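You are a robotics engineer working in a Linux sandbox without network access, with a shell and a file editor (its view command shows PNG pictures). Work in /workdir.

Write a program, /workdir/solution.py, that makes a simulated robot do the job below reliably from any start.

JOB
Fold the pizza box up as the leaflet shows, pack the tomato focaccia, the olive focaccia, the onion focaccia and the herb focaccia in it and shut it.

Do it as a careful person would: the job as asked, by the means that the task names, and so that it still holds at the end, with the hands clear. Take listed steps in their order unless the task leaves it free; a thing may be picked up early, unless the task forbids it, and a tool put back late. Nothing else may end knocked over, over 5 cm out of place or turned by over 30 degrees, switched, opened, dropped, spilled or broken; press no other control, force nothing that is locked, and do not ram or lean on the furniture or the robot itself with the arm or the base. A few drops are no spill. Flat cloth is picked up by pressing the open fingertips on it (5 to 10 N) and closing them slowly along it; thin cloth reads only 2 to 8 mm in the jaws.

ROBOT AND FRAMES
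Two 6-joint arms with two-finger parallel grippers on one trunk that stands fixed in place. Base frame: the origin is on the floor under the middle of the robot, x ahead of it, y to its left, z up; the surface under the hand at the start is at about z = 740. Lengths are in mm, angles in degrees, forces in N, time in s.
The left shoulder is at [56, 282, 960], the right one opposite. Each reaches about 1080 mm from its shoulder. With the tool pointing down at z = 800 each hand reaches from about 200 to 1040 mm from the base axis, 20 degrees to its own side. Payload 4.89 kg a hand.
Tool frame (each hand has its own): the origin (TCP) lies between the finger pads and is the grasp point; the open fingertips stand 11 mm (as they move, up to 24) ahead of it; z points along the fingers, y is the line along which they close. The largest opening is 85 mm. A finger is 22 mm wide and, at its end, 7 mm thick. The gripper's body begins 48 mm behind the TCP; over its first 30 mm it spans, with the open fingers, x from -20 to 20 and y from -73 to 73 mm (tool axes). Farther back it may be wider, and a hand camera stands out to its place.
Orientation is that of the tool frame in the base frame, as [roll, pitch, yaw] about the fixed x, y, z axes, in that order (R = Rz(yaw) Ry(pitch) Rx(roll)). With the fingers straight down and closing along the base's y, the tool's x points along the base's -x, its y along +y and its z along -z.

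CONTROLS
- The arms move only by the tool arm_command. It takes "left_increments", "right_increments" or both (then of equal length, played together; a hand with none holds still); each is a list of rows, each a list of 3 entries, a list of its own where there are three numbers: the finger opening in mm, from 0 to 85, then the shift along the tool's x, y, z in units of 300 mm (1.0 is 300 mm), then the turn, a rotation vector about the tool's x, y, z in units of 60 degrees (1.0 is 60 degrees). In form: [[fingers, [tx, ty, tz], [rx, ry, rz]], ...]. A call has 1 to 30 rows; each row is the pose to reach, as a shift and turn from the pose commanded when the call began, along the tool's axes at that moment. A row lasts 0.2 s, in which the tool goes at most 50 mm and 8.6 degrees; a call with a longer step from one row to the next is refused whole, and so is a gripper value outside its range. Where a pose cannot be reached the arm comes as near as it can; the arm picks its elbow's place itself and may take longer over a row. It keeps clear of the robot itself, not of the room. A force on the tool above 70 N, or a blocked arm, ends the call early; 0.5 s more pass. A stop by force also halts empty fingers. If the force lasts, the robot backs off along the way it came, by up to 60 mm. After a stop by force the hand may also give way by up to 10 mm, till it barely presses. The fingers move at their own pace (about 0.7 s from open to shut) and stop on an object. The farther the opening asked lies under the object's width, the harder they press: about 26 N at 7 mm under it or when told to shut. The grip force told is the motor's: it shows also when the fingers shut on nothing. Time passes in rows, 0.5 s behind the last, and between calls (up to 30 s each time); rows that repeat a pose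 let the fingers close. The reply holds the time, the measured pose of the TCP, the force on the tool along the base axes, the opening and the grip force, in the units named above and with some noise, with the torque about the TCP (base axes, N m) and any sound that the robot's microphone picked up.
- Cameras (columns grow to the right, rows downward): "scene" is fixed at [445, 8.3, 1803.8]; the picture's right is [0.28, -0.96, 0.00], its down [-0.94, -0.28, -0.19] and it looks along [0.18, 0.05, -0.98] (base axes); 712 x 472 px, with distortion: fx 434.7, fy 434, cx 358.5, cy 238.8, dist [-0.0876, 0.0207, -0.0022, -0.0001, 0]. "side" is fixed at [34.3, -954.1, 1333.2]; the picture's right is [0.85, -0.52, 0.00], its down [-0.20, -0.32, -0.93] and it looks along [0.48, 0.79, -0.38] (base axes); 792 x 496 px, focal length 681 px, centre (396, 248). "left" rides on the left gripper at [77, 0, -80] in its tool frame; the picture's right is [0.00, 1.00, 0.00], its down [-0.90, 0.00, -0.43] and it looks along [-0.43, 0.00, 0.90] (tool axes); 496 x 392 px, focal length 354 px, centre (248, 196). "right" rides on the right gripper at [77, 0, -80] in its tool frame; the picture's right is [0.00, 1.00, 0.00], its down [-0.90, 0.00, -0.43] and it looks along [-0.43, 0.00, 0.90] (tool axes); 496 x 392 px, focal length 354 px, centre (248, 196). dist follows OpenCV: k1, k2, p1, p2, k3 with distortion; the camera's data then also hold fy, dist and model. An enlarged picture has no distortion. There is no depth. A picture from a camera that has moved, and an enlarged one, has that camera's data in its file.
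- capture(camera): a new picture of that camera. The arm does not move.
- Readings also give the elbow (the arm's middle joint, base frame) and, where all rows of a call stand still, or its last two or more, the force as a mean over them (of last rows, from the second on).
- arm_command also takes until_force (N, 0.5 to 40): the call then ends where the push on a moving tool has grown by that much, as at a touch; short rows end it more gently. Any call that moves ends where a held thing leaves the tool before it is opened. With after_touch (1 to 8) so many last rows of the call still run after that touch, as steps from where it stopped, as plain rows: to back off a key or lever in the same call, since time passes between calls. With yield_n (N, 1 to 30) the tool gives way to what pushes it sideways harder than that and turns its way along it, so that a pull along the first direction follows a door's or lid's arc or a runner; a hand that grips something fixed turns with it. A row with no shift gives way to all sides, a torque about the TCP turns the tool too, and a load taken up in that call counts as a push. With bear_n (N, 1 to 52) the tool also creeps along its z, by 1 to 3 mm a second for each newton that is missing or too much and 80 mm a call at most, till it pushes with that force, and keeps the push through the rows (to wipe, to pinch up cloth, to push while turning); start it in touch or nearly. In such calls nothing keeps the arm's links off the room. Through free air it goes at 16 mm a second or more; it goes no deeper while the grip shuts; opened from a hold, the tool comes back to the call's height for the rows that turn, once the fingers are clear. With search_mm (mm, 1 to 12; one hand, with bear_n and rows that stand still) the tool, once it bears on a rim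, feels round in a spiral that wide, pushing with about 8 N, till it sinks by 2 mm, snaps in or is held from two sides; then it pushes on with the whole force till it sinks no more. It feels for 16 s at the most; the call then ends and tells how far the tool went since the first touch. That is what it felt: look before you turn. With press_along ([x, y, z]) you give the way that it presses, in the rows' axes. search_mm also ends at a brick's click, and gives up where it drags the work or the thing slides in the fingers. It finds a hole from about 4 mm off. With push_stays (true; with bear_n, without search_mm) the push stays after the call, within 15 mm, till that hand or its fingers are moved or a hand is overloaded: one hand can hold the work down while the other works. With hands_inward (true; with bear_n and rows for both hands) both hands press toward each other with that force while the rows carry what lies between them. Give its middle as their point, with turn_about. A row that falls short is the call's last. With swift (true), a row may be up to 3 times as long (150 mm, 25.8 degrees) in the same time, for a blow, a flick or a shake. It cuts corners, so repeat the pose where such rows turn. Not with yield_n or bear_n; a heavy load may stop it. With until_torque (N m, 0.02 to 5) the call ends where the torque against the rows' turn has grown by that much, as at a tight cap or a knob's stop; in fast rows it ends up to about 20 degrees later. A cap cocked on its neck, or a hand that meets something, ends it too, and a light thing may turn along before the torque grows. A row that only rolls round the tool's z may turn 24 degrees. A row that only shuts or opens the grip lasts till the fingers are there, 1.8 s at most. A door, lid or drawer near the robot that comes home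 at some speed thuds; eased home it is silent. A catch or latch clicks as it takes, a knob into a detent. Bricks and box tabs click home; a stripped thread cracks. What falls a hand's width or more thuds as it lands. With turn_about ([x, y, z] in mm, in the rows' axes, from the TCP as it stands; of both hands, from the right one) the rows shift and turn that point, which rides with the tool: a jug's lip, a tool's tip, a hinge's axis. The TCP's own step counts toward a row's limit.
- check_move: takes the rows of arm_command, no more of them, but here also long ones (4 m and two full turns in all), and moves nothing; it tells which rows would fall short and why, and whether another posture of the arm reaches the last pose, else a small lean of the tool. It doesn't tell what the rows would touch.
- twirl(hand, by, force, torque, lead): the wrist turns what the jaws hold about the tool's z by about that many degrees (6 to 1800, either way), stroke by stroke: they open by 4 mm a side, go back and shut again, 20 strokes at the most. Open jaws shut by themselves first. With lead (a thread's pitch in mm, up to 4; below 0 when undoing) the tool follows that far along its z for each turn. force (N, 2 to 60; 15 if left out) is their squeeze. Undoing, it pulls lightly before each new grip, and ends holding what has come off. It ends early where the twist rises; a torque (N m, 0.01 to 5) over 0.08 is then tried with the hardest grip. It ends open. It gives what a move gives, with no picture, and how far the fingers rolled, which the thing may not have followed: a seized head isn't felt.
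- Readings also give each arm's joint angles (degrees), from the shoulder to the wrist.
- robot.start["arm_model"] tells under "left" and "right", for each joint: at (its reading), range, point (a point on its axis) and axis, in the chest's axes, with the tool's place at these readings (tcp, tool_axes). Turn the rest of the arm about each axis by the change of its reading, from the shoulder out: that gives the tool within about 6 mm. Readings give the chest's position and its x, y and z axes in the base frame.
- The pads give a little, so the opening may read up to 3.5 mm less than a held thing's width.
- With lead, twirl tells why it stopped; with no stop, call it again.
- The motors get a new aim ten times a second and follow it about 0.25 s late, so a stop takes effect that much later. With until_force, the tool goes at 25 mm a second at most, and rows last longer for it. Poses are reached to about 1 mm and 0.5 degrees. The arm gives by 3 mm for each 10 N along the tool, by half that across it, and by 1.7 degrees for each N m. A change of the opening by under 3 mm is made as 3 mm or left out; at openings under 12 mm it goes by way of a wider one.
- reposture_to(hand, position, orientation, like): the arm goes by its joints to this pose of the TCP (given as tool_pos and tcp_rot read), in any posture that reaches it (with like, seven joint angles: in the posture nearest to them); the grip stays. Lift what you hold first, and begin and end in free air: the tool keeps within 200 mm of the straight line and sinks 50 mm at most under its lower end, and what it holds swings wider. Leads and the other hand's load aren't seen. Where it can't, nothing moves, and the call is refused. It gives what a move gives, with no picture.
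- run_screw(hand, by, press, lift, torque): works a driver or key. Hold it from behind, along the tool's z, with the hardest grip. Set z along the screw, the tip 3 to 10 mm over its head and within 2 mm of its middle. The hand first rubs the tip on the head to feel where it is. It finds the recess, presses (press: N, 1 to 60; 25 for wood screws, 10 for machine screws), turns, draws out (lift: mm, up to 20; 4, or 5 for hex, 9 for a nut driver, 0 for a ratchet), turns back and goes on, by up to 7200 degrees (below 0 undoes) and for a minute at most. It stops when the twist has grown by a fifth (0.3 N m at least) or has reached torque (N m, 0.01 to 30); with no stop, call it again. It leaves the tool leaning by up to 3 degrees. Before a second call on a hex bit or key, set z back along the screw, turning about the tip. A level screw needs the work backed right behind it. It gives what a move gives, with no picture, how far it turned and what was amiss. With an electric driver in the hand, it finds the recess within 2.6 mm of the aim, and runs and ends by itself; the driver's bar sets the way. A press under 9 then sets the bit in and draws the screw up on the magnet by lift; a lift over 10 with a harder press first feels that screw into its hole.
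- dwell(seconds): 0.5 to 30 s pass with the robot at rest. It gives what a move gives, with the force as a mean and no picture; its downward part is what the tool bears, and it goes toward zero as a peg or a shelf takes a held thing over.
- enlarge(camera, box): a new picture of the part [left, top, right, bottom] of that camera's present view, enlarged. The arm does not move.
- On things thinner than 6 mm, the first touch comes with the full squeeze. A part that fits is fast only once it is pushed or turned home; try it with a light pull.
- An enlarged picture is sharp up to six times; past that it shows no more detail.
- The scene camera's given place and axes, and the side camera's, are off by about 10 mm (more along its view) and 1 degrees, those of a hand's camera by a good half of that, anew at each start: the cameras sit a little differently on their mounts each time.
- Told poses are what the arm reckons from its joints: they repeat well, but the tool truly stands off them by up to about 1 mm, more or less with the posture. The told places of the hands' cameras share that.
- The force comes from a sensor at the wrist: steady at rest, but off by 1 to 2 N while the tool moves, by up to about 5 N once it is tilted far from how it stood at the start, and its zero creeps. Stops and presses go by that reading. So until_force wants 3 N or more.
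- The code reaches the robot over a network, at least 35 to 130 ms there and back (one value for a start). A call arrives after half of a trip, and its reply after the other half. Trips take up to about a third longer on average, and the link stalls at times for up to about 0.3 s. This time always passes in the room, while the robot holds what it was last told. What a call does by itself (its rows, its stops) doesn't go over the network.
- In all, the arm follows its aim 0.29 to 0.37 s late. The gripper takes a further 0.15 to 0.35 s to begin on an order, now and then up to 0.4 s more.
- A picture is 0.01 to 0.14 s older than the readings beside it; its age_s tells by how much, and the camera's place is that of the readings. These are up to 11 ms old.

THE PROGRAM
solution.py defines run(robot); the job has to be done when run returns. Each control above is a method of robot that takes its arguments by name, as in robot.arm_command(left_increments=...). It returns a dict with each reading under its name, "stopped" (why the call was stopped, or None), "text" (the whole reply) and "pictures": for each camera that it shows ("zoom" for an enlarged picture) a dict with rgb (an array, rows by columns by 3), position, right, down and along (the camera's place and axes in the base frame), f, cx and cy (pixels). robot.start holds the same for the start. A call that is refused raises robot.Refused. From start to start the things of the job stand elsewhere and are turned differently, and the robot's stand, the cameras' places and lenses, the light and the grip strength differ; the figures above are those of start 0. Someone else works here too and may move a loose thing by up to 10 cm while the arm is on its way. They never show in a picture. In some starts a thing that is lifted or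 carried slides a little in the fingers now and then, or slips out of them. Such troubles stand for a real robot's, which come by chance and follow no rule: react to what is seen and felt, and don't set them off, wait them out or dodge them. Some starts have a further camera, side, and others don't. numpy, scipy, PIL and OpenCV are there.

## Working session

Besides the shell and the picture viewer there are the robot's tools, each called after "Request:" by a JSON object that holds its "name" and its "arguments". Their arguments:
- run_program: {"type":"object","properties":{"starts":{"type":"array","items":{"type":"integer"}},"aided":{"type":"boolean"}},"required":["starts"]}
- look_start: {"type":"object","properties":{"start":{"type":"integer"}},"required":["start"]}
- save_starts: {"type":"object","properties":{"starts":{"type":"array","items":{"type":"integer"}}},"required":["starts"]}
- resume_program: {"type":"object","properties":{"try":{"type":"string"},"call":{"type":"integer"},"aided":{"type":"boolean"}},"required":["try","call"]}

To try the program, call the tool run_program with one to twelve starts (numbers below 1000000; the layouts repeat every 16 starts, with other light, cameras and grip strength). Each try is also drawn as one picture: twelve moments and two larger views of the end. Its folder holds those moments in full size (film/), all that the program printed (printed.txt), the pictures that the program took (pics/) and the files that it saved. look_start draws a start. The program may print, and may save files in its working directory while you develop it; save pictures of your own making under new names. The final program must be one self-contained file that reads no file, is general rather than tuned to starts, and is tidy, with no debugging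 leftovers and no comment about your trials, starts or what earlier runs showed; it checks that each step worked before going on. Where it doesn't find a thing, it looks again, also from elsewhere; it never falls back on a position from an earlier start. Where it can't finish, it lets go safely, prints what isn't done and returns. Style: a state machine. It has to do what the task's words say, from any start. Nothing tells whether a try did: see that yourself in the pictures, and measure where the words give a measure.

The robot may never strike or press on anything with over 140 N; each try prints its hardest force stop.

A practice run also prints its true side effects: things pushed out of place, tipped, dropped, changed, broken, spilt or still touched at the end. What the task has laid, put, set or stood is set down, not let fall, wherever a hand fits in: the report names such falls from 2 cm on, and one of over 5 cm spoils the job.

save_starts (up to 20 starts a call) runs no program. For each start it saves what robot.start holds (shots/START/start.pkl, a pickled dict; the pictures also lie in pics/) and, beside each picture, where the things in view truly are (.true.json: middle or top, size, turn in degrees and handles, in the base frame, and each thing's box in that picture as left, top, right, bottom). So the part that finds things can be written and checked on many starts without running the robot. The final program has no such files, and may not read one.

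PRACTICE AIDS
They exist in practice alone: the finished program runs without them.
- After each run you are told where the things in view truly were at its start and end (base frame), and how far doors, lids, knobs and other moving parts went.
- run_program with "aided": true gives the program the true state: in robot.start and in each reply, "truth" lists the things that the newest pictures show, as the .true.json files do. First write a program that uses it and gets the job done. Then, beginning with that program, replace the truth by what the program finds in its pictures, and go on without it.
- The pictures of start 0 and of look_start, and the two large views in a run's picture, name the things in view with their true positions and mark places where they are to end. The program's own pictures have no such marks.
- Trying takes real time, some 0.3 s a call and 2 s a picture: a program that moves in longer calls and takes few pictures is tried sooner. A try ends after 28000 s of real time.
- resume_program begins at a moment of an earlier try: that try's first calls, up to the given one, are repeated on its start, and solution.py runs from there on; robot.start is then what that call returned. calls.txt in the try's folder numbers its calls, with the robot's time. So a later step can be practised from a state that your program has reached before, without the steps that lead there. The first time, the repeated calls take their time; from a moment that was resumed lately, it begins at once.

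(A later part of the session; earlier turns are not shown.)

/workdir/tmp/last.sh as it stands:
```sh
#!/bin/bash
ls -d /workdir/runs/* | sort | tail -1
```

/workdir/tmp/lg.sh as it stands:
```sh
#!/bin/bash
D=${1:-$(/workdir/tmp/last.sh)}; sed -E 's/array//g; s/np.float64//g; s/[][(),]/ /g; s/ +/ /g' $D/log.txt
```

Request:
{"name": "run_program", "arguments": {"starts": [3202,3225,3243,3260,3278,3295,3296,3315,3334,3351,3365,3386], "aided": true}}

```text
start 3202: the program ran to its end; ended at 909 s after 460 calls; force stops 0; side effects: none; picture: runs/074_start3202/film.png
truly, at the start (base frame, mm): pizza box middle [837.0, 133.0, 741.0], turned 15.0 degrees; tomato focaccia middle [765.0, -355.0, 760.0], turned -25.0 degrees; pizza box inside top [836.0, 135.0, 743.0], turned 15.0 degrees; olive focaccia middle [795.0, -281.0, 760.0], turned -31.0 degrees; onion focaccia middle [840.0, -214.0, 760.0], turned -25.0 degrees; herb focaccia middle [871.0, -139.0, 760.0], turned -31.0 degrees; pizza box left side middle [725.0, 104.0, 741.0], turned to 0.0 degrees (shut 90.0, open 0.0); pizza box left back ear middle [695.0, 221.0, 741.0], turned to 0.0 degrees (shut 90.0, open 0.0); pizza box left front ear middle [756.0, -14.0, 741.0], turned to -0.0 degrees (shut 90.0, open 0.0); pizza box back wall middle [806.0, 250.0, 741.0], turned to -0.0 degrees (shut 90.0, open 0.0); pizza box left lid wing middle [674.0, 338.0, 741.0], turned to 0.0 degrees (shut 90.0, open 0.0); pizza box front wall middle [867.0, 16.0, 741.0], turned to -0.0 degrees (shut 90.0, open 0.0); pizza box wall top middle [874.0, -10.0, 741.0], turned to -0.0 degrees (shut 90.0, open 0.0); pizza box inner wall middle [881.0, -36.0, 741.0], turned to 0.0 degrees (shut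 90.0, open 0.0); pizza box lid middle [777.0, 362.0, 741.0], turned to 0.0 degrees (shut 90.0, open 0.0); focaccia board middle [818.0, -247.0, 745.0], turned -28.0 degrees
truly, at the end (base frame, mm): pizza box middle [748.0, 97.0, 741.0], turned 1.0 degrees; tomato focaccia middle [788.0, 135.0, 753.0], turned 1.0 degrees; pizza box inside top [748.0, 99.0, 743.0], turned 1.0 degrees; olive focaccia middle [710.0, 134.0, 753.0], turned 1.0 degrees; onion focaccia middle [788.0, 69.0, 753.0], turned 1.0 degrees; herb focaccia middle [710.0, 68.0, 753.0], turned 1.0 degrees
truly, parts that move: pizza box left side turns from 90 (shut) to 0 (open) degrees: 0 at the start, 0 to 139 on the way, 89.5 at the end; pizza box left back ear turns from 90 (shut) to 0 (open) degrees: 0 at the start, -9.4 to 148.3 on the way, 89.4 at the end; pizza box left front ear turns from 90 (shut) to 0 (open) degrees: -0 at the start, -9.4 to 143 on the way, 89.6 at the end; pizza box back wall turns from 90 (shut) to 0 (open) degrees: -0 at the start, -0.6 to 90.5 on the way, 87.5 at the end; pizza box left lid wing turns from 90 (shut) to 0 (open) degrees: 0 at the start, -0.5 to 155.3 on the way, 89.9 at the end; pizza box front wall turns from 90 (shut) to 0 (open) degrees: -0 at the start, -0 to 92.6 on the way, 89.4 at the end; pizza box wall top turns from 90 (shut) to 0 (open) degrees: -0 at the start, -0 to 87.3 on the way, 87.2 at the end; pizza box inner wall turns from 90 (shut) to 0 (open) degrees: 0 at the start, 0 to 122.1 on the way, 92 at the end
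The box is folded, packed and shut.

start 3225: the program ran to its end; ended at 709 s after 408 calls; force stops 0; side effects: none; picture: runs/074_start3225/film.png
truly, at the start (base frame, mm): pizza box middle [741.0, 265.0, 741.0], turned -7.0 degrees; tomato focaccia middle [837.0, -354.0, 760.0], turned 35.0 degrees; pizza box inside top [741.0, 266.0, 743.0], turned -7.0 degrees; olive focaccia middle [788.0, -290.0, 760.0], turned 29.0 degrees; onion focaccia middle [752.0, -218.0, 760.0], turned 35.0 degrees; herb focaccia middle [704.0, -154.0, 760.0], turned 29.0 degrees; pizza box left front ear middle [611.0, 157.0, 741.0], turned to -0.0 degrees (shut 90.0, open 0.0); pizza box left side middle [626.0, 278.0, 741.0], turned to 0.0 degrees (shut 90.0, open 0.0); focaccia board middle [770.0, -254.0, 745.0], turned 32.0 degrees; pizza box front wall middle [726.0, 145.0, 741.0], turned to -0.0 degrees (shut 90.0, open 0.0); pizza box wall top middle [723.0, 117.0, 741.0], turned to -0.0 degrees (shut 90.0, open 0.0); pizza box inner wall middle [720.0, 91.0, 741.0], turned to 0.0 degrees (shut 90.0, open 0.0); pizza box left back ear middle [640.0, 398.0, 741.0], turned to 0.0 degrees (shut 90.0, open 0.0); pizza box right front ear middle [841.0, 129.0, 741.0], turned to -0.0 degrees (shut 90.0, open 0.0); pizza box back wall middle [755.0, 384.0, 741.0], turned to -0.0 degrees (shut 90.0, open 0.0)
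truly, at the end (base frame, mm): pizza box middle [649.0, 180.0, 742.0], turned -3.0 degrees; tomato focaccia middle [837.0, -354.0, 760.0], turned 35.0 degrees; pizza box inside top [649.0, 181.0, 743.0], turned -3.0 degrees; olive focaccia middle [788.0, -290.0, 760.0], turned 29.0 degrees; onion focaccia middle [752.0, -218.0, 760.0], turned 35.0 degrees; herb focaccia middle [704.0, -154.0, 760.0], turned 29.0 degrees; pizza box left lid wing middle [556.0, 424.0, 742.0], turned to 0.0 degrees (shut 90.0, open 0.0); pizza box left back ear middle [577.0, 278.0, 775.0], turned to 86.9 degrees (shut 90.0, open 0.0); pizza box lid middle [662.0, 416.0, 741.0], turned to 0.0 degrees (shut 90.0, open 0.0); pizza box lid flap middle [668.0, 526.0, 742.0], turned to 0.0 degrees (shut 90.0, open 0.0); pizza box left side middle [548.0, 185.0, 763.0], turned to 65.0 degrees (shut 90.0, open 0.0); pizza box back wall middle [656.0, 300.0, 741.0], turned to -0.0 degrees (shut 90.0, open 0.0)
truly, parts that move: pizza box left front ear turns from 90 (shut) to 0 (open) degrees: -0 at the start, -7.1 to 140.5 on the way, 66.8 at the end; pizza box left side turns from 90 (shut) to 0 (open) degrees: 0 at the start, -0.1 to 137.9 on the way, 65 at the end; pizza box front wall turns from 90 (shut) to 0 (open) degrees: -0 at the start, -0 to 10.1 on the way, 0 at the end; pizza box wall top turns from 90 (shut) to 0 (open) degrees: -0 at the start, -0 to 22.8 on the way, 21 at the end; pizza box inner wall turns from 90 (shut) to 0 (open) degrees: 0 at the start, 0 to 15 on the way, 15 at the end; pizza box left back ear turns from 90 (shut) to 0 (open) degrees: 0 at the start, -7.1 to 147.1 on the way, 86.9 at the end; pizza box right front ear turns from 90 (shut) to 0 (open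) degrees: -0 at the start, -8.9 to 141.2 on the way, 83.3 at the end; pizza box back wall turns from 90 (shut) to 0 (open) degrees: -0 at the start, -0 to 0.1 on the way, -0 at the end
check_front: the box does not look as it should
check_front: the box does not look as it should
check_front: the box does not look as it should
check_front: the box does not look as it should
check_front: the box does not look as it should
check_front: the box does not look as it should
check_front: the box does not look as it should
check_front: the box does not look as it should
check_front: the box does not look as it should
check_front: the box does not look as it should
Not done: folding the front wall, folding the lid's wings and flap, folding the back wall, packing the tomato focaccia, packing the olive focaccia, packing the onion focaccia, packing the herb focaccia, shutting the lid

start 3243: the program ran to its end; ended at 944 s after 483 calls; force stops 0; side effects: none; picture: runs/074_start3243/film.png
truly, at the start (base frame, mm): pizza box middle [822.0, 68.0, 741.0], turned 14.0 degrees; tomato focaccia middle [964.0, -252.0, 760.0], turned 84.0 degrees; pizza box inside top [821.0, 69.0, 743.0], turned 14.0 degrees; olive focaccia middle [884.0, -247.0, 760.0], turned 78.0 degrees; onion focaccia middle [806.0, -226.0, 760.0], turned 84.0 degrees; herb focaccia middle [726.0, -221.0, 760.0], turned 78.0 degrees; pizza box left back ear middle [680.0, 155.0, 741.0], turned to 0.0 degrees (shut 90.0, open 0.0); pizza box left lid wing middle [660.0, 273.0, 741.0], turned to 0.0 degrees (shut 90.0, open 0.0); pizza box back wall middle [792.0, 185.0, 741.0], turned to -0.0 degrees (shut 90.0, open 0.0); pizza box lid middle [763.0, 297.0, 741.0], turned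 to 0.0 degrees (shut 90.0, open 0.0); focaccia board middle [845.0, -237.0, 745.0], turned 81.0 degrees; pizza box left side middle [710.0, 39.0, 741.0], turned to 0.0 degrees (shut 90.0, open 0.0); pizza box lid flap middle [735.0, 404.0, 741.0], turned to 0.0 degrees (shut 90.0, open 0.0); pizza box right lid wing middle [865.0, 326.0, 741.0], turned to 0.0 degrees (shut 90.0, open 0.0); pizza box left front ear middle [740.0, -80.0, 741.0], turned to -0.0 degrees (shut 90.0, open 0.0); pizza box right back ear middle [904.0, 213.0, 741.0], turned to 0.0 degrees (shut 90.0, open 0.0)
truly, at the end (base frame, mm): pizza box middle [750.0, 93.0, 741.0], turned 1.0 degrees; tomato focaccia middle [787.0, 132.0, 753.0], turned 1.0 degrees; pizza box inside top [750.0, 95.0, 743.0], turned 1.0 degrees; olive focaccia middle [710.0, 131.0, 753.0], turned 0.0 degrees; onion focaccia middle [788.0, 66.0, 753.0], turned 0.0 degrees; herb focaccia middle [710.0, 65.0, 753.0], turned 0.0 degrees
truly, parts that move: pizza box left back ear turns from 90 (shut) to 0 (open) degrees: 0 at the start, -7.3 to 147.7 on the way, 89.4 at the end; pizza box left lid wing turns from 90 (shut) to 0 (open) degrees: 0 at the start, -0.5 to 156 on the way, 89.9 at the end; pizza box back wall turns from 90 (shut) to 0 (open) degrees: -0 at the start, -0.5 to 90.5 on the way, 87.5 at the end; pizza box lid turns from 90 (shut) to 0 (open) degrees: 0 at the start, -0.9 to 93.8 on the way, 93.8 at the end; pizza box left side turns from 90 (shut) to 0 (open) degrees: 0 at the start, 0 to 138 on the way, 89.4 at the end; pizza box lid flap turns from 90 (shut) to 0 (open) degrees: 0 at the start, 0 to 104.8 on the way, 85.9 at the end; pizza box right lid wing turns from 90 (shut) to 0 (open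) degrees: 0 at the start, 0 to 155 on the way, 91.6 at the end; pizza box left front ear turns from 90 (shut) to 0 (open) degrees: -0 at the start, -7.3 to 140.8 on the way, 89.6 at the end
place_blank: the holding hand found nothing to press on
The box is folded, packed and shut.

start 3260: the program ran to its end; ended at 849 s after 441 calls; force stops 0; side effects: none; picture: runs/074_start3260/film.png
truly, at the start (base frame, mm): pizza box middle [752.0, 133.0, 741.0], turned -4.0 degrees; tomato focaccia middle [800.0, -509.0, 760.0], turned -2.0 degrees; pizza box inside top [752.0, 135.0, 743.0], turned -4.0 degrees; olive focaccia middle [799.0, -429.0, 760.0], turned -8.0 degrees; onion focaccia middle [815.0, -350.0, 760.0], turned -2.0 degrees; herb focaccia middle [814.0, -270.0, 760.0], turned -8.0 degrees; pizza box left side middle [636.0, 141.0, 741.0], turned to 0.0 degrees (shut 90.0, open 0.0); pizza box left front ear middle [627.0, 19.0, 741.0], turned to -0.0 degrees (shut 90.0, open 0.0); pizza box left back ear middle [645.0, 261.0, 741.0], turned to 0.0 degrees (shut 90.0, open 0.0); pizza box front wall middle [743.0, 12.0, 741.0], turned to -0.0 degrees (shut 90.0, open 0.0); pizza box back wall middle [760.0, 253.0, 741.0], turned to -0.0 degrees (shut 90.0, open 0.0); pizza box wall top middle [741.0, -15.0, 741.0], turned to -0.0 degrees (shut 90.0, open 0.0); pizza box inner wall middle [739.0, -42.0, 741.0], turned to 0.0 degrees (shut 90.0, open 0.0); pizza box left lid wing middle [664.0, 380.0, 741.0], turned to 0.0 degrees (shut 90.0, open 0.0); focaccia board middle [807.0, -389.0, 745.0], turned -5.0 degrees; pizza box right side middle [867.0, 124.0, 741.0], turned to 0.0 degrees (shut 90.0, open 0.0)
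truly, at the end (base frame, mm): pizza box middle [688.0, 93.0, 741.0], turned -1.0 degrees; tomato focaccia middle [728.0, 130.0, 753.0], turned -1.0 degrees; pizza box inside top [688.0, 95.0, 743.0], turned -1.0 degrees; olive focaccia middle [650.0, 132.0, 753.0], turned -2.0 degrees; onion focaccia middle [728.0, 64.0, 753.0], turned -2.0 degrees; herb focaccia middle [649.0, 65.0, 753.0], turned -2.0 degrees; pizza box left back ear middle [626.0, 188.0, 766.0], turned to 89.4 degrees (shut 90.0, open 0.0)
truly, parts that move: pizza box left side turns from 90 (shut) to 0 (open) degrees: 0 at the start, 0 to 138.5 on the way, 89.5 at the end; pizza box left front ear turns from 90 (shut) to 0 (open) degrees: -0 at the start, -8.4 to 143.2 on the way, 89.6 at the end; pizza box left back ear turns from 90 (shut) to 0 (open) degrees: 0 at the start, -8.4 to 148.1 on the way, 89.4 at the end; pizza box front wall turns from 90 (shut) to 0 (open) degrees: -0 at the start, -0 to 92.7 on the way, 89.4 at the end; pizza box back wall turns from 90 (shut) to 0 (open) degrees: -0 at the start, -0.5 to 90.5 on the way, 87.5 at the end; pizza box wall top turns from 90 (shut) to 0 (open) degrees: -0 at the start, -0 to 87.4 on the way, 87.3 at the end; pizza box inner wall turns from 90 (shut) to 0 (open) degrees: 0 at the start, 0 to 121.4 on the way, 91.9 at the end; pizza box left lid wing turns from 90 (shut) to 0 (open) degrees: 0 at the start, 0 to 154.5 on the way, 89.4 at the end
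The box is folded, packed and shut.

start 3278: the program ran to its end; ended at 928 s after 472 calls; force stops 0; side effects: none; picture: runs/074_start3278/film.png
truly, at the start (base frame, mm): pizza box middle [823.0, 194.0, 741.0], turned 16.0 degrees; tomato focaccia middle [895.0, -360.0, 760.0], turned 21.0 degrees; pizza box inside top [822.0, 195.0, 743.0], turned 16.0 degrees; olive focaccia middle [863.0, -286.0, 760.0], turned 15.0 degrees; onion focaccia middle [846.0, -208.0, 760.0], turned 21.0 degrees; herb focaccia middle [814.0, -134.0, 760.0], turned 15.0 degrees; focaccia board middle [854.0, -247.0, 745.0], turned 18.0 degrees; pizza box left side middle [711.0, 163.0, 741.0], turned to 0.0 degrees (shut 90.0, open 0.0); pizza box left back ear middle [679.0, 278.0, 741.0], turned to 0.0 degrees (shut 90.0, open 0.0); pizza box left front ear middle [744.0, 45.0, 741.0], turned to -0.0 degrees (shut 90.0, open 0.0); pizza box left lid wing middle [657.0, 396.0, 741.0], turned to 0.0 degrees (shut 90.0, open 0.0); pizza box back wall middle [790.0, 310.0, 741.0], turned to -0.0 degrees (shut 90.0, open 0.0)
truly, at the end (base frame, mm): pizza box middle [744.0, 101.0, 741.0], turned 1.0 degrees; tomato focaccia middle [782.0, 140.0, 753.0], turned 1.0 degrees; pizza box inside top [744.0, 103.0, 743.0], turned 1.0 degrees; olive focaccia middle [704.0, 138.0, 753.0], turned 1.0 degrees; onion focaccia middle [783.0, 74.0, 753.0], turned 1.0 degrees; herb focaccia middle [706.0, 72.0, 753.0], turned 1.0 degrees
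truly, parts that move: pizza box left side turns from 90 (shut) to 0 (open) degrees: 0 at the start, -0.1 to 138.9 on the way, 89.4 at the end; pizza box left back ear turns from 90 (shut) to 0 (open) degrees: 0 at the start, -8.9 to 148.6 on the way, 89.4 at the end; pizza box left front ear turns from 90 (shut) to 0 (open) degrees: -0 at the start, -9 to 142.4 on the way, 89.6 at the end; pizza box left lid wing turns from 90 (shut) to 0 (open) degrees: 0 at the start, -0.6 to 154.9 on the way, 89.8 at the end; pizza box back wall turns from 90 (shut) to 0 (open) degrees: -0 at the start, -0.1 to 90.5 on the way, 87.5 at the end; pizza box lid flap turns from 90 (shut) to 0 (open) degrees: 0 at the start, 0 to 104.1 on the way, 85.8 at the end; pizza box front wall turns from 90 (shut) to 0 (open) degrees: -0 at the start, -0 to 90.7 on the way, 89.4 at the end; pizza box wall top turns from 90 (shut) to 0 (open) degrees: -0 at the start, -0 to 97.4 on the way, 87.9 at the end
The box is folded, packed and shut.

start 3295: the program ran to its end; ended at 824 s after 439 calls; force stops 0; side effects: none; picture: runs/074_start3295/film.png
truly, at the start (base frame, mm): pizza box middle [835.0, 98.0, 741.0], turned -2.0 degrees; tomato focaccia middle [944.0, -401.0, 760.0], turned 6.0 degrees; pizza box inside top [835.0, 100.0, 743.0], turned -2.0 degrees; olive focaccia middle [932.0, -322.0, 760.0], turned 0.0 degrees; onion focaccia middle [936.0, -242.0, 760.0], turned 6.0 degrees; herb focaccia middle [925.0, -162.0, 760.0], turned 0.0 degrees; focaccia board middle [934.0, -282.0, 745.0], turned 3.0 degrees; pizza box left side middle [719.0, 101.0, 741.0], turned to 0.0 degrees (shut 90.0, open 0.0); pizza box left back ear middle [723.0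, 221.0, 741.0], turned to 0.0 degrees (shut 90.0, open 0.0); pizza box left front ear middle [716.0, -21.0, 741.0], turned to -0.0 degrees (shut 90.0, open 0.0); pizza box inner wall middle [830.0, -77.0, 741.0], turned to 0.0 degrees (shut 90.0, open 0.0); pizza box left lid wing middle [736.0, 340.0, 741.0], turned to 0.0 degrees (shut 90.0, open 0.0); pizza box wall top middle [831.0, -50.0, 741.0], turned to -0.0 degrees (shut 90.0, open 0.0)
truly, at the end (base frame, mm): pizza box middle [755.0, 96.0, 742.0], turned -3.0 degrees; tomato focaccia middle [944.0, -401.0, 760.0], turned 6.0 degrees; pizza box inside top [755.0, 98.0, 743.0], turned -3.0 degrees; olive focaccia middle [932.0, -322.0, 760.0], turned 0.0 degrees; onion focaccia middle [936.0, -242.0, 760.0], turned 6.0 degrees; herb focaccia middle [925.0, -162.0, 760.0], turned 0.0 degrees; pizza box left lid wing middle [661.0, 340.0, 742.0], turned to 0.0 degrees (shut 90.0, open 0.0)
truly, parts that move: pizza box left side turns from 90 (shut) to 0 (open) degrees: 0 at the start, 0 to 138.3 on the way, 65.7 at the end; pizza box left back ear turns from 90 (shut) to 0 (open) degrees: 0 at the start, -7.8 to 147.9 on the way, 86.2 at the end; pizza box left front ear turns from 90 (shut) to 0 (open) degrees: -0 at the start, -7.9 to 142.3 on the way, 67.4 at the end; pizza box inner wall turns from 90 (shut) to 0 (open) degrees: 0 at the start, 0 to 14.6 on the way, 13.9 at the end; pizza box left lid wing turns from 90 (shut) to 0 (open) degrees: 0 at the start, 0 to 0 on the way, 0 at the end; pizza box wall top turns from 90 (shut) to 0 (open) degrees: -0 at the start, -0 to 23.2 on the way, 22.4 at the end; pizza box front wall turns from 90 (shut) to 0 (open) degrees: -0 at the start, -0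 to 9.5 on the way, 0 at the end; pizza box back wall turns from 90 (shut) to 0 (open) degrees: -0 at the start, -0 to 0.2 on the way, -0 at the end
check_front: the box does not look as it should
check_front: the box does not look as it should
check_front: the box does not look as it should
check_front: the box does not look as it should
check_front: the box does not look as it should
check_front: the box does not look as it should
check_front: the box does not look as it should
check_front: the box does not look as it should
check_front: the box does not look as it should
check_front: the box does not look as it should
Not done: folding the front wall, folding the lid's wings and flap, folding the back wall, packing the tomato focaccia, packing the olive focaccia, packing the onion focaccia, packing the herb focaccia, shutting the lid

start 3296: the program ran to its end; ended at 841 s after 438 calls; force stops 0; side effects: none; picture: runs/074_start3296/film.png
truly, at the start (base frame, mm): pizza box middle [623.0, 130.0, 741.0], turned -4.0 degrees; tomato focaccia middle [816.0, -169.0, 760.0], turned 113.0 degrees; pizza box inside top [624.0, 132.0, 743.0], turned -4.0 degrees; olive focaccia middle [744.0, -205.0, 760.0], turned 107.0 degrees; onion focaccia middle [666.0, -225.0, 760.0], turned 113.0 degrees; herb focaccia middle [594.0, -261.0, 760.0], turned 107.0 degrees; pizza box back wall middle [631.0, 251.0, 741.0], turned to -0.0 degrees (shut 90.0, open 0.0); pizza box left back ear middle [516.0, 257.0, 741.0], turned to 0.0 degrees (shut 90.0, open 0.0); pizza box left side middle [508.0, 137.0, 741.0], turned to 0.0 degrees (shut 90.0, open 0.0); pizza box right back ear middle [746.0, 243.0, 741.0], turned to 0.0 degrees (shut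 90.0, open 0.0); pizza box right side middle [739.0, 123.0, 741.0], turned to 0.0 degrees (shut 90.0, open 0.0); pizza box lid middle [638.0, 366.0, 741.0], turned to 0.0 degrees (shut 90.0, open 0.0); pizza box left lid wing middle [533.0, 376.0, 741.0], turned to 0.0 degrees (shut 90.0, open 0.0); pizza box front wall middle [616.0, 9.0, 741.0], turned to -0.0 degrees (shut 90.0, open 0.0); pizza box left front ear middle [501.0, 15.0, 741.0], turned to -0.0 degrees (shut 90.0, open 0.0); pizza box right lid wing middle [744.0, 362.0, 741.0], turned to 0.0 degrees (shut 90.0, open 0.0)
truly, at the end (base frame, mm): pizza box middle [582.0, 92.0, 741.0], turned -2.0 degrees; tomato focaccia middle [623.0, 130.0, 753.0], turned 178.0 degrees; pizza box inside top [582.0, 94.0, 743.0], turned -2.0 degrees; olive focaccia middle [545.0, 132.0, 753.0], turned 178.0 degrees; onion focaccia middle [621.0, 63.0, 753.0], turned 178.0 degrees; herb focaccia middle [543.0, 66.0, 753.0], turned 178.0 degrees; pizza box left back ear middle [520.0, 188.0, 766.0], turned to 89.4 degrees (shut 90.0, open 0.0); pizza box back wall middle [585.0, 190.0, 766.0], turned to 87.5 degrees (shut 90.0, open 0.0)
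truly, parts that move: pizza box back wall turns from 90 (shut) to 0 (open) degrees: -0 at the start, -0.3 to 90.5 on the way, 87.5 at the end; pizza box left back ear turns from 90 (shut) to 0 (open) degrees: 0 at the start, -8.6 to 147 on the way, 89.4 at the end; pizza box left side turns from 90 (shut) to 0 (open) degrees: 0 at the start, -0.2 to 138.6 on the way, 89.5 at the end; pizza box right back ear turns from 90 (shut) to 0 (open) degrees: 0 at the start, -10.6 to 147.7 on the way, 89.4 at the end; pizza box right side turns from 90 (shut) to 0 (open) degrees: 0 at the start, 0 to 139.6 on the way, 89.5 at the end; pizza box lid turns from 90 (shut) to 0 (open) degrees: 0 at the start, -0.8 to 94.2 on the way, 94.2 at the end; pizza box left lid wing turns from 90 (shut) to 0 (open) degrees: 0 at the start, -0.1 to 155.9 on the way, 89.3 at the end; pizza box front wall turns from 90 (shut) to 0 (open) degrees: -0 at the start, -0 to 90.2 on the way, 89.4 at the end
The box is folded, packed and shut.

start 3315: the program ran to its end; ended at 936 s after 493 calls; force stops 0; side effects: none; picture: runs/074_start3315/film.png
truly, at the start (base frame, mm): pizza box middle [750.0, 148.0, 741.0], turned 5.0 degrees; tomato focaccia middle [744.0, -224.0, 760.0], turned -89.0 degrees; pizza box inside top [750.0, 150.0, 743.0], turned 5.0 degrees; olive focaccia middle [824.0, -218.0, 760.0], turned -95.0 degrees; onion focaccia middle [904.0, -229.0, 760.0], turned -89.0 degrees; herb focaccia middle [984.0, -223.0, 760.0], turned -95.0 degrees; pizza box left side middle [635.0, 138.0, 741.0], turned to 0.0 degrees (shut 90.0, open 0.0); pizza box left back ear middle [624.0, 257.0, 741.0], turned to 0.0 degrees (shut 90.0, open 0.0);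 pizza box left front ear middle [647.0, 16.0, 741.0], turned to -0.0 degrees (shut 90.0, open 0.0); pizza box back wall middle [739.0, 269.0, 741.0], turned to -0.0 degrees (shut 90.0, open 0.0); pizza box left lid wing middle [623.0, 377.0, 741.0], turned to 0.0 degrees (shut 90.0, open 0.0); pizza box front wall middle [761.0, 28.0, 741.0], turned to -0.0 degrees (shut 90.0, open 0.0); pizza box wall top middle [764.0, 1.0, 741.0], turned to -0.0 degrees (shut 90.0, open 0.0); pizza box lid middle [728.0, 384.0, 741.0], turned to 0.0 degrees (shut 90.0, open 0.0); pizza box inner wall middle [766.0, -26.0, 741.0], turned to 0.0 degrees (shut 90.0, open 0.0); pizza box right side middle [865.0, 159.0, 741.0], turned to 0.0 degrees (shut 90.0, open 0.0)
truly, at the end (base frame, mm): pizza box middle [693.0, 92.0, 741.0], turned 0.0 degrees; tomato focaccia middle [732.0, 130.0, 753.0], turned -180.0 degrees; pizza box inside top [693.0, 94.0, 743.0], turned 0.0 degrees; olive focaccia middle [655.0, 130.0, 753.0], turned -180.0 degrees; onion focaccia middle [734.0, 63.0, 753.0], turned 180.0 degrees; herb focaccia middle [654.0, 63.0, 753.0], turned -180.0 degrees; pizza box left back ear middle [628.0, 185.0, 766.0], turned to 89.4 degrees (shut 90.0, open 0.0)
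truly, parts that move: pizza box left side turns from 90 (shut) to 0 (open) degrees: 0 at the start, 0 to 138.9 on the way, 89.5 at the end; pizza box left back ear turns from 90 (shut) to 0 (open) degrees: 0 at the start, -9 to 147.4 on the way, 89.4 at the end; pizza box left front ear turns from 90 (shut) to 0 (open) degrees: -0 at the start, -9 to 142.7 on the way, 89.6 at the end; pizza box back wall turns from 90 (shut) to 0 (open) degrees: -0 at the start, -0.2 to 90.5 on the way, 87.5 at the end; pizza box left lid wing turns from 90 (shut) to 0 (open) degrees: 0 at the start, -0.3 to 154.2 on the way, 89.4 at the end; pizza box front wall turns from 90 (shut) to 0 (open) degrees: -0 at the start, -0 to 91.8 on the way, 89.4 at the end; pizza box wall top turns from 90 (shut) to 0 (open) degrees: -0 at the start, -0 to 86 on the way, 85.9 at the end; pizza box lid turns from 90 (shut) to 0 (open) degrees: 0 at the start, -0.8 to 94.1 on the way, 94.1 at the end
The olive focaccia has slipped out of the fingers.
The box is folded, packed and shut.

start 3334: the program ran to its end; ended at 900 s after 458 calls; force stops 0; side effects: none; picture: runs/074_start3334/film.png
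truly, at the start (base frame, mm): pizza box middle [627.0, 121.0, 741.0], turned -3.0 degrees; tomato focaccia middle [767.0, -153.0, 760.0], turned -168.0 degrees; pizza box inside top [627.0, 123.0, 743.0], turned -3.0 degrees; olive focaccia middle [787.0, -231.0, 760.0], turned -174.0 degrees; onion focaccia middle [792.0, -311.0, 760.0], turned -168.0 degrees; herb focaccia middle [812.0, -389.0, 760.0], turned -174.0 degrees; focaccia board middle [789.0, -271.0, 745.0], turned -171.0 degrees; pizza box left side middle [512.0, 126.0, 741.0], turned to 0.0 degrees (shut 90.0, open 0.0); pizza box left back ear middle [518.0, 247.0, 741.0], turned to 0.0 degrees (shut 90.0, open 0.0); pizza box back wall middle [633.0, 242.0, 741.0], turned to -0.0 degrees (shut 90.0, open 0.0); pizza box left front ear middle [506.0, 4.0, 741.0], turned to -0.0 degrees (shut 90.0, open 0.0); pizza box left lid wing middle [533.0, 365.0, 741.0], turned to 0.0 degrees (shut 90.0, open 0.0); pizza box lid middle [638.0, 357.0, 741.0], turned to 0.0 degrees (shut 90.0, open 0.0); pizza box front wall middle [621.0, 0.0, 741.0], turned to -0.0 degrees (shut 90.0, open 0.0); pizza box right side middle [743.0, 115.0, 741.0], turned to 0.0 degrees (shut 90.0, open 0.0); pizza box right back ear middle [748.0, 236.0, 741.0], turned to 0.0 degrees (shut 90.0, open 0.0)
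truly, at the end (base frame, mm): pizza box middle [589.0, 92.0, 741.0], turned -2.0 degrees; tomato focaccia middle [630.0, 128.0, 753.0], turned 178.0 degrees; pizza box inside top [589.0, 94.0, 743.0], turned -2.0 degrees; olive focaccia middle [552.0, 130.0, 753.0], turned 178.0 degrees; onion focaccia middle [628.0, 61.0, 753.0], turned 178.0 degrees; herb focaccia middle [552.0, 63.0, 753.0], turned 178.0 degrees; pizza box left back ear middle [527.0, 187.0, 766.0], turned to 89.4 degrees (shut 90.0, open 0.0); pizza box back wall middle [592.0, 190.0, 766.0], turned to 87.5 degrees (shut 90.0, open 0.0)
truly, parts that move: pizza box left side turns from 90 (shut) to 0 (open) degrees: 0 at the start, -0.1 to 139 on the way, 89.5 at the end; pizza box left back ear turns from 90 (shut) to 0 (open) degrees: 0 at the start, -9.3 to 147.4 on the way, 89.4 at the end; pizza box back wall turns from 90 (shut) to 0 (open) degrees: -0 at the start, -0.3 to 90.5 on the way, 87.5 at the end; pizza box left front ear turns from 90 (shut) to 0 (open) degrees: -0 at the start, -9.3 to 140.5 on the way, 89.6 at the end; pizza box left lid wing turns from 90 (shut) to 0 (open) degrees: 0 at the start, 0 to 155 on the way, 89.6 at the end; pizza box lid turns from 90 (shut) to 0 (open) degrees: 0 at the start, -0.8 to 94.3 on the way, 94.3 at the end; pizza box front wall turns from 90 (shut) to 0 (open) degrees: -0 at the start, -0 to 90.4 on the way, 89.4 at the end; pizza box right side turns from 90 (shut) to 0 (open) degrees: 0 at the start, 0 to 139 on the way, 89.5 at the end
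The box is folded, packed and shut.

start 3351: the program ran to its end; ended at 873 s after 446 calls; force stops 0; side effects: none; picture: runs/074_start3351/film.png
truly, at the start (base frame, mm): pizza box middle [773.0, 162.0, 741.0], turned -11.0 degrees; tomato focaccia middle [780.0, -274.0, 760.0], turned -117.0 degrees; pizza box inside top [773.0, 164.0, 743.0], turned -11.0 degrees; olive focaccia middle [853.0, -308.0, 760.0], turned -123.0 degrees; onion focaccia middle [918.0, -355.0, 760.0], turned -117.0 degrees; herb focaccia middle [991.0, -388.0, 760.0], turned -123.0 degrees; pizza box left side middle [659.0, 185.0, 741.0], turned to 0.0 degrees (shut 90.0, open 0.0); pizza box left front ear middle [635.0, 65.0, 741.0], turned to -0.0 degrees (shut 90.0, open 0.0); pizza box left back ear middle [683.0, 303.0, 741.0], turned to 0.0 degrees (shut 90.0, open 0.0); pizza box front wall middle [749.0, 44.0, 741.0], turned to -0.0 degrees (shut 90.0, open 0.0); pizza box back wall middle [796.0, 281.0, 741.0], turned to -0.0 degrees (shut 90.0, open 0.0); pizza box wall top middle [744.0, 17.0, 741.0], turned to -0.0 degrees (shut 90.0, open 0.0); focaccia board middle [885.0, -331.0, 745.0], turned -120.0 degrees; pizza box inner wall middle [738.0, -9.0, 741.0], turned to 0.0 degrees (shut 90.0, open 0.0); pizza box left lid wing middle [716.0, 418.0, 741.0], turned to 0.0 degrees (shut 90.0, open 0.0); pizza box right side middle [886.0, 140.0, 741.0], turned to 0.0 degrees (shut 90.0, open 0.0)
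truly, at the end (base frame, mm): pizza box middle [691.0, 93.0, 741.0], turned -2.0 degrees; tomato focaccia middle [732.0, 130.0, 753.0], turned 177.0 degrees; pizza box inside top [691.0, 95.0, 743.0], turned -2.0 degrees; olive focaccia middle [654.0, 133.0, 753.0], turned 178.0 degrees; onion focaccia middle [729.0, 64.0, 753.0], turned 178.0 degrees; herb focaccia middle [651.0, 67.0, 753.0], turned 177.0 degrees; pizza box left back ear middle [629.0, 189.0, 766.0], turned to 89.4 degrees (shut 90.0, open 0.0)
truly, parts that move: pizza box left side turns from 90 (shut) to 0 (open) degrees: 0 at the start, 0 to 138.4 on the way, 89.5 at the end; pizza box left front ear turns from 90 (shut) to 0 (open) degrees: -0 at the start, -8 to 143.5 on the way, 89.6 at the end; pizza box left back ear turns from 90 (shut) to 0 (open) degrees: 0 at the start, -8 to 145.8 on the way, 89.4 at the end; pizza box front wall turns from 90 (shut) to 0 (open) degrees: -0 at the start, -0 to 92.9 on the way, 89.4 at the end; pizza box back wall turns from 90 (shut) to 0 (open) degrees: -0 at the start, -0.2 to 90.5 on the way, 87.5 at the end; pizza box wall top turns from 90 (shut) to 0 (open) degrees: -0 at the start, -0 to 87 on the way, 86.9 at the end; pizza box inner wall turns from 90 (shut) to 0 (open) degrees: 0 at the start, 0 to 121.9 on the way, 92.2 at the end; pizza box left lid wing turns from 90 (shut) to 0 (open) degrees: 0 at the start, 0 to 154.9 on the way, 89.6 at the end
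The box is folded, packed and shut.

start 3365: the program ran to its end; ended at 742 s after 416 calls; force stops 0; side effects: none; picture: runs/074_start3365/film.png
truly, at the start (base frame, mm): pizza box middle [792.0, 42.0, 741.0], turned -5.0 degrees; tomato focaccia middle [918.0, -383.0, 760.0], turned -30.0 degrees; pizza box inside top [793.0, 44.0, 743.0], turned -5.0 degrees; olive focaccia middle [954.0, -311.0, 760.0], turned -36.0 degrees; onion focaccia middle [1004.0, -248.0, 760.0], turned -30.0 degrees; herb focaccia middle [1040.0, -177.0, 760.0], turned -36.0 degrees; pizza box left back ear middle [688.0, 172.0, 741.0], turned to 0.0 degrees (shut 90.0, open 0.0); pizza box left side middle [677.0, 52.0, 741.0], turned to 0.0 degrees (shut 90.0, open 0.0); pizza box left lid wing middle [708.0, 290.0, 741.0], turned to 0.0 degrees (shut 90.0, open 0.0); pizza box back wall middle [803.0, 162.0, 741.0], turned to -0.0 degrees (shut 90.0, open 0.0); pizza box left front ear middle [667.0, -70.0, 741.0], turned to -0.0 degrees (shut 90.0, open 0.0); pizza box lid middle [813.0, 277.0, 741.0], turned to 0.0 degrees (shut 90.0, open 0.0); pizza box inner wall middle [777.0, -133.0, 741.0], turned to 0.0 degrees (shut 90.0, open 0.0); pizza box front wall middle [782.0, -78.0, 741.0], turned to -0.0 degrees (shut 90.0, open 0.0); pizza box wall top middle [780.0, -106.0, 741.0], turned to -0.0 degrees (shut 90.0, open 0.0); pizza box right back ear middle [918.0, 152.0, 741.0], turned to 0.0 degrees (shut 90.0, open 0.0)
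truly, at the end (base frame, mm): pizza box middle [701.0, 87.0, 742.0], turned -3.0 degrees; tomato focaccia middle [918.0, -383.0, 760.0], turned -30.0 degrees; pizza box inside top [701.0, 88.0, 743.0], turned -3.0 degrees; olive focaccia middle [954.0, -311.0, 760.0], turned -36.0 degrees; onion focaccia middle [1004.0, -248.0, 760.0], turned -30.0 degrees; herb focaccia middle [1040.0, -177.0, 760.0], turned -36.0 degrees; pizza box left lid wing middle [609.0, 332.0, 742.0], turned to 0.0 degrees (shut 90.0, open 0.0); pizza box lid flap middle [721.0, 433.0, 742.0], turned to 0.0 degrees (shut 90.0, open 0.0); pizza box left back ear middle [630.0, 185.0, 774.0], turned to 87.6 degrees (shut 90.0, open 0.0); pizza box lid middle [715.0, 322.0, 741.0], turned to 0.0 degrees (shut 90.0, open 0.0)
truly, parts that move: pizza box left back ear turns from 90 (shut) to 0 (open) degrees: 0 at the start, -8.2 to 148.4 on the way, 87.6 at the end; pizza box left side turns from 90 (shut) to 0 (open) degrees: 0 at the start, 0 to 138.4 on the way, 65.7 at the end; pizza box left lid wing turns from 90 (shut) to 0 (open) degrees: 0 at the start, 0 to 0 on the way, 0 at the end; pizza box back wall turns from 90 (shut) to 0 (open) degrees: -0 at the start, -0 to 0.2 on the way, -0 at the end; pizza box left front ear turns from 90 (shut) to 0 (open) degrees: -0 at the start, -8.2 to 141.6 on the way, 67.3 at the end; pizza box lid turns from 90 (shut) to 0 (open) degrees: 0 at the start, -0.1 to 0 on the way, 0 at the end; pizza box inner wall turns from 90 (shut) to 0 (open) degrees: 0 at the start, 0 to 17.5 on the way, 17.5 at the end; pizza box front wall turns from 90 (shut) to 0 (open) degrees: -0 at the start, -0 to 10.7 on the way, 0 at the end
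check_front: the box does not look as it should
check_front: the box does not look as it should
check_front: the box does not look as it should
check_front: the box does not look as it should
check_front: the box does not look as it should
check_front: the box does not look as it should
check_front: the box does not look as it should
check_front: the box does not look as it should
check_front: the box does not look as it should
check_front: the box does not look as it should
Not done: folding the front wall, folding the lid's wings and flap, folding the back wall, packing the tomato focaccia, packing the olive focaccia, packing the onion focaccia, packing the herb focaccia, shutting the lid

start 3386: the program ran to its end; ended at 920 s after 469 calls; force stops 0; side effects: none; picture: runs/074_start3386/film.png
truly, at the start (base frame, mm): pizza box middle [800.0, 233.0, 741.0], turned 7.0 degrees; tomato focaccia middle [999.0, -326.0, 760.0], turned 13.0 degrees; pizza box inside top [799.0, 235.0, 743.0], turned 7.0 degrees; olive focaccia middle [978.0, -249.0, 760.0], turned 7.0 degrees; onion focaccia middle [973.0, -169.0, 760.0], turned 13.0 degrees; herb focaccia middle [951.0, -91.0, 760.0], turned 7.0 degrees; pizza box left side middle [685.0, 218.0, 741.0], turned to 0.0 degrees (shut 90.0, open 0.0); pizza box left front ear middle [701.0, 97.0, 741.0], turned to -0.0 degrees (shut 90.0, open 0.0); pizza box left back ear middle [670.0, 338.0, 741.0], turned to 0.0 degrees (shut 90.0, open 0.0); pizza box front wall middle [815.0, 113.0, 741.0], turned to -0.0 degrees (shut 90.0, open 0.0); pizza box back wall middle [784.0, 353.0, 741.0], turned to -0.0 degrees (shut 90.0, open 0.0); pizza box wall top middle [818.0, 86.0, 741.0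], turned to -0.0 degrees (shut 90.0, open 0.0); pizza box inner wall middle [822.0, 59.0, 741.0], turned to 0.0 degrees (shut 90.0, open 0.0); pizza box left lid wing middle [664.0, 457.0, 741.0], turned to 0.0 degrees (shut 90.0, open 0.0); pizza box lid middle [769.0, 467.0, 741.0], turned to 0.0 degrees (shut 90.0, open 0.0); pizza box right side middle [914.0, 248.0, 741.0], turned to 0.0 degrees (shut 90.0, open 0.0)
truly, at the end (base frame, mm): pizza box middle [689.0, 92.0, 741.0], turned 0.0 degrees; tomato focaccia middle [730.0, 129.0, 753.0], turned -1.0 degrees; pizza box inside top [689.0, 93.0, 743.0], turned 0.0 degrees; olive focaccia middle [651.0, 131.0, 753.0], turned 0.0 degrees; onion focaccia middle [728.0, 63.0, 753.0], turned 0.0 degrees; herb focaccia middle [654.0, 65.0, 753.0], turned -1.0 degrees; pizza box left back ear middle [624.0, 185.0, 766.0], turned to 89.4 degrees (shut 90.0, open 0.0)
truly, parts that move: pizza box left side turns from 90 (shut) to 0 (open) degrees: 0 at the start, 0 to 138.4 on the way, 89.5 at the end; pizza box left front ear turns from 90 (shut) to 0 (open) degrees: -0 at the start, -8.1 to 143.1 on the way, 89.6 at the end; pizza box left back ear turns from 90 (shut) to 0 (open) degrees: 0 at the start, -8.1 to 148.4 on the way, 89.4 at the end; pizza box front wall turns from 90 (shut) to 0 (open) degrees: -0 at the start, -0 to 92.9 on the way, 89.4 at the end; pizza box back wall turns from 90 (shut) to 0 (open) degrees: -0 at the start, -0.5 to 90.5 on the way, 87.5 at the end; pizza box wall top turns from 90 (shut) to 0 (open) degrees: -0 at the start, -0 to 86.9 on the way, 86.8 at the end; pizza box inner wall turns from 90 (shut) to 0 (open) degrees: 0 at the start, 0 to 121.5 on the way, 92.4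 at the end; pizza box left lid wing turns from 90 (shut) to 0 (open) degrees: 0 at the start, -0.6 to 155.6 on the way, 89.6 at the end
The box is folded, packed and shut.
```

```bash
cd /workdir; for s in 3225 3295 3365; do tmp/lg.sh runs/074_start$s | awk '/== fold_front @/{f=1} f' | head -19 | grep -v '^==' | cut -c1-150; echo; done; cat tmp/front.py | head -20
```

```text
 #133 see13 231 0.97 moved -0.2 0.8 -0.1 err -0.3 -0.8 -0.4 FW=3 0 WT=-7 -0 | 
 #139 pried True | FW=10 WT=23 IW=15 | R 1.5 -190.3 45.7 F -0.3 -7.8 2.8 
 #140 lifted | FW=0 WT=20 | R 0.9 -133.2 55.1 F -0.2 -0.2 -0.1 
 #146 see14 212 0.94 moved 2.3 6.7 0.6 err -0.8 -2.2 0.2 FW=-3 0 WT=37 20 | 
 #151 rolled | | R -0.2 -80.5 42.4 F -1.4 -1.3 -0.3 
 #152 astride | | R 0.1 -80.4 22. F -0.7 -0.6 -0.3 
 #154 pinch 29.2 3.5 | nS=63 | R -26.7 -86.2 26. F 21.1 -4.7 25.2 
 #155 pinch 17.7 2.2 | | R -27.4 -91.9 23.6 F 19. -3.8 21.3 
 #156 pinch 18.0 20.9 | nF=79 | R -28.1 -94.9 23. F 16.7 -4.8 20.5 
 #163 see15 55 0.22 moved 5.6 -0.1 -4.1 err 6.7 0.7 -2.9 FW=3 0 | nF=67 nS=65
 #166 see16 22 0.12 moved -7.5 -57.6 1.2 err -7.1 -56.7 2.5 FW=13 0 | 
 #171 moved? 0.9 0.9 -4. -4. 0. | |
 #174 see17 53 0.21 moved 4. -0.7 -4.2 err 6.1 1.1 -3.0 FW=4 0 | 
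 #177 see18 45 0.18 moved 7.7 -55.4 1.6 err 9.2 -53.7 2.8 FW=95 0 | 
 #180 see19 56 0.23 moved -3. -3.6 -1.0 err -0.9 -1.7 0.2 FW=2 0 | 
 TROUBLE the box does not look as it should 'check_front:1208' 'hold_and_see:1038' 'see:1030' 

 #165 see16 230 0.92 moved -0.2 0.3 -0.0 err 1. 1.4 0.0 FW=3 0 WT=-7 -0 | 
 #170 pried True | IW=15 WT=23 FW=10 | R 1.2 -192.6 46.2 F 0.9 -7. 1.8 
 #171 lifted | IW=12 WT=22 FW=-0 | R 0.5 -133.1 55.2 F -0.4 -1. -0.5 
 #177 see17 221 0.93 moved 2.5 7.1 0.7 err 0.7 0.5 -0.3 FW=-3 -0 WT=37 22 | 
 #182 rolled | IW=14 | R 0.1 -79.9 43. F -0.3 -0. -0.7 
 #183 astride | | R 0.2 -80.6 22.6 F 0.3 0.1 -0.6 
 #185 pinch 28.4 2.8 | nS=66 nF=81 | R -27.3 -87.5 27.8 F 21.6 -4.6 25.5 
 #186 pinch 15.9 1.1 | nF=84 | R -27.5 -91.4 27.6 F 21. -2.7 26.7 
 #187 pinch 0.0 12.8 | nS=65 nF=92 | R -27.4 -92.9 26.7 F 19.8 0.3 23.9 
 #194 see18 54 0.22 moved 3.6 -0.4 -3.2 err 6.3 2.1 -2.5 FW=2 0 | nF=67
 #197 see19 46 0.24 moved 6.8 -41.9 -1.5 err 9.3 -39.4 -0.8 FW=30 0 | 
 #202 moved? 0.8 0.8 -16. 0. 0. | |
 #205 see20 56 0.21 moved 2.5 -1.5 -3.3 err 7.2 2. -2.6 FW=2 0 | 
 #208 see21 50 0.2 moved 4.8 -50.8 -1.3 err 9.2 -47.3 -0.6 FW=86 0 | 
 #211 see22 54 0.22 moved 3.5 -0.9 -3.7 err 8.1 2.6 -3.0 FW=3 0 | 
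 TROUBLE the box does not look as it should 'check_front:1208' 'hold_and_see:1038' 'see:1030' 

 #142 see14 228 0.96 moved -0.5 0.5 -0.0 err 0.7 0.1 0.5 FW=4 0 WT=-9 -0 | 
 #147 pried True | IW=14 FW=11 WT=20 | R 0.9 -193. 45.9 F 1.1 -6.1 0.7 
 #148 lifted | IW=16 FW=-0 | R 0.2 -132.9 54.5 F -0.1 -0.4 -0.5 
 #154 see15 219 0.93 moved 2.1 7. 0.6 err -0. -1. 0.1 FW=-3 -0 WT=38 19 | 
 #159 rolled | | R -0.1 -80.1 42.4 F -1.6 -0.1 -0.7 
 #160 astride | | R 0.1 -79.5 22.5 F -0.5 -0.8 -0.6 
 #162 pinch 31.6 3.2 | nS=62 nF=81 | R -27.4 -86.6 23.9 F 19.4 -3.6 22. 
 #163 pinch 22.1 9.7 | | R -27.7 -91.7 23.1 F 18.8 -2.4 21.3 
 #164 pinch 22.1 15.0 | nF=78 | R -28.7 -95.3 22.8 F 16.5 -3.8 21.3 
 #171 see16 61 0.24 moved 4.4 0.3 -3.3 err 6.4 1.2 -2.2 FW=4 0 | nS=66 nF=67
 #174 see17 36 0.18 moved 5.8 -59.3 -4.5 err 6.8 -58.4 -3.4 FW=12 0 | 
 #179 moved? 0.9 0.8 -4. -12. 0. | |
 #182 see18 61 0.24 moved 3.1 -1.3 -3.6 err 7.1 1.6 -2.6 FW=3 0 | 
 #185 see19 44 0.15 moved 5.4 -53.8 0.8 err 8.5 -51. 1.8 FW=63 0 | 
 #188 see20 65 0.26 moved -2.7 -4.1 -0.9 err 1.2 -1.1 0.2 FW=4 0 | 
 TROUBLE the box does not look as it should 'check_front:1208' 'hold_and_see:1038' 'see:1030' 

import glob,re,sys
for f in sorted(sum([glob.glob(f'runs/{p}*/log.txt') for p in sys.argv[1:]],[])):
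    A={}; st=None; o=[]
    for l in open(f):
        l=re.sub(r'array|[\[\](),]',' ',l)
        if l.startswith('=='): st=l.split()[1]
        p=l.split('|')
        if len(p)>1:
            for k,v in re.findall(r'(\w+)=(-?\d+)',p[1]): A[k]=v
        if st=='fold_front' and l.startswith(' #'):
            w=p[0].split(); tag=w[1]; ang='/'.join(A.get(k,'0') for k in('FW','WT','IW'))
            F=p[2].split()[-3:] if len(p)>2 and 'F' in p[2] else []
            if tag.startswith('see'): o.append(f"see[{ang} e{w[w.index('err')+2] if 'err' in w else ''}]")
            elif tag in('rolled','astride'): o.append(f"{tag[:4]}[{ang} z{p[2].split()[3]} F{float(F[2]):.0f}]")
            elif tag=='pinch': o.append(f"p{float(w[2]):.0f}")
            elif tag=='pressed': o.append(f"P{w[2]}")
    print(f.split('/')[1][4:],*o[1:])
```

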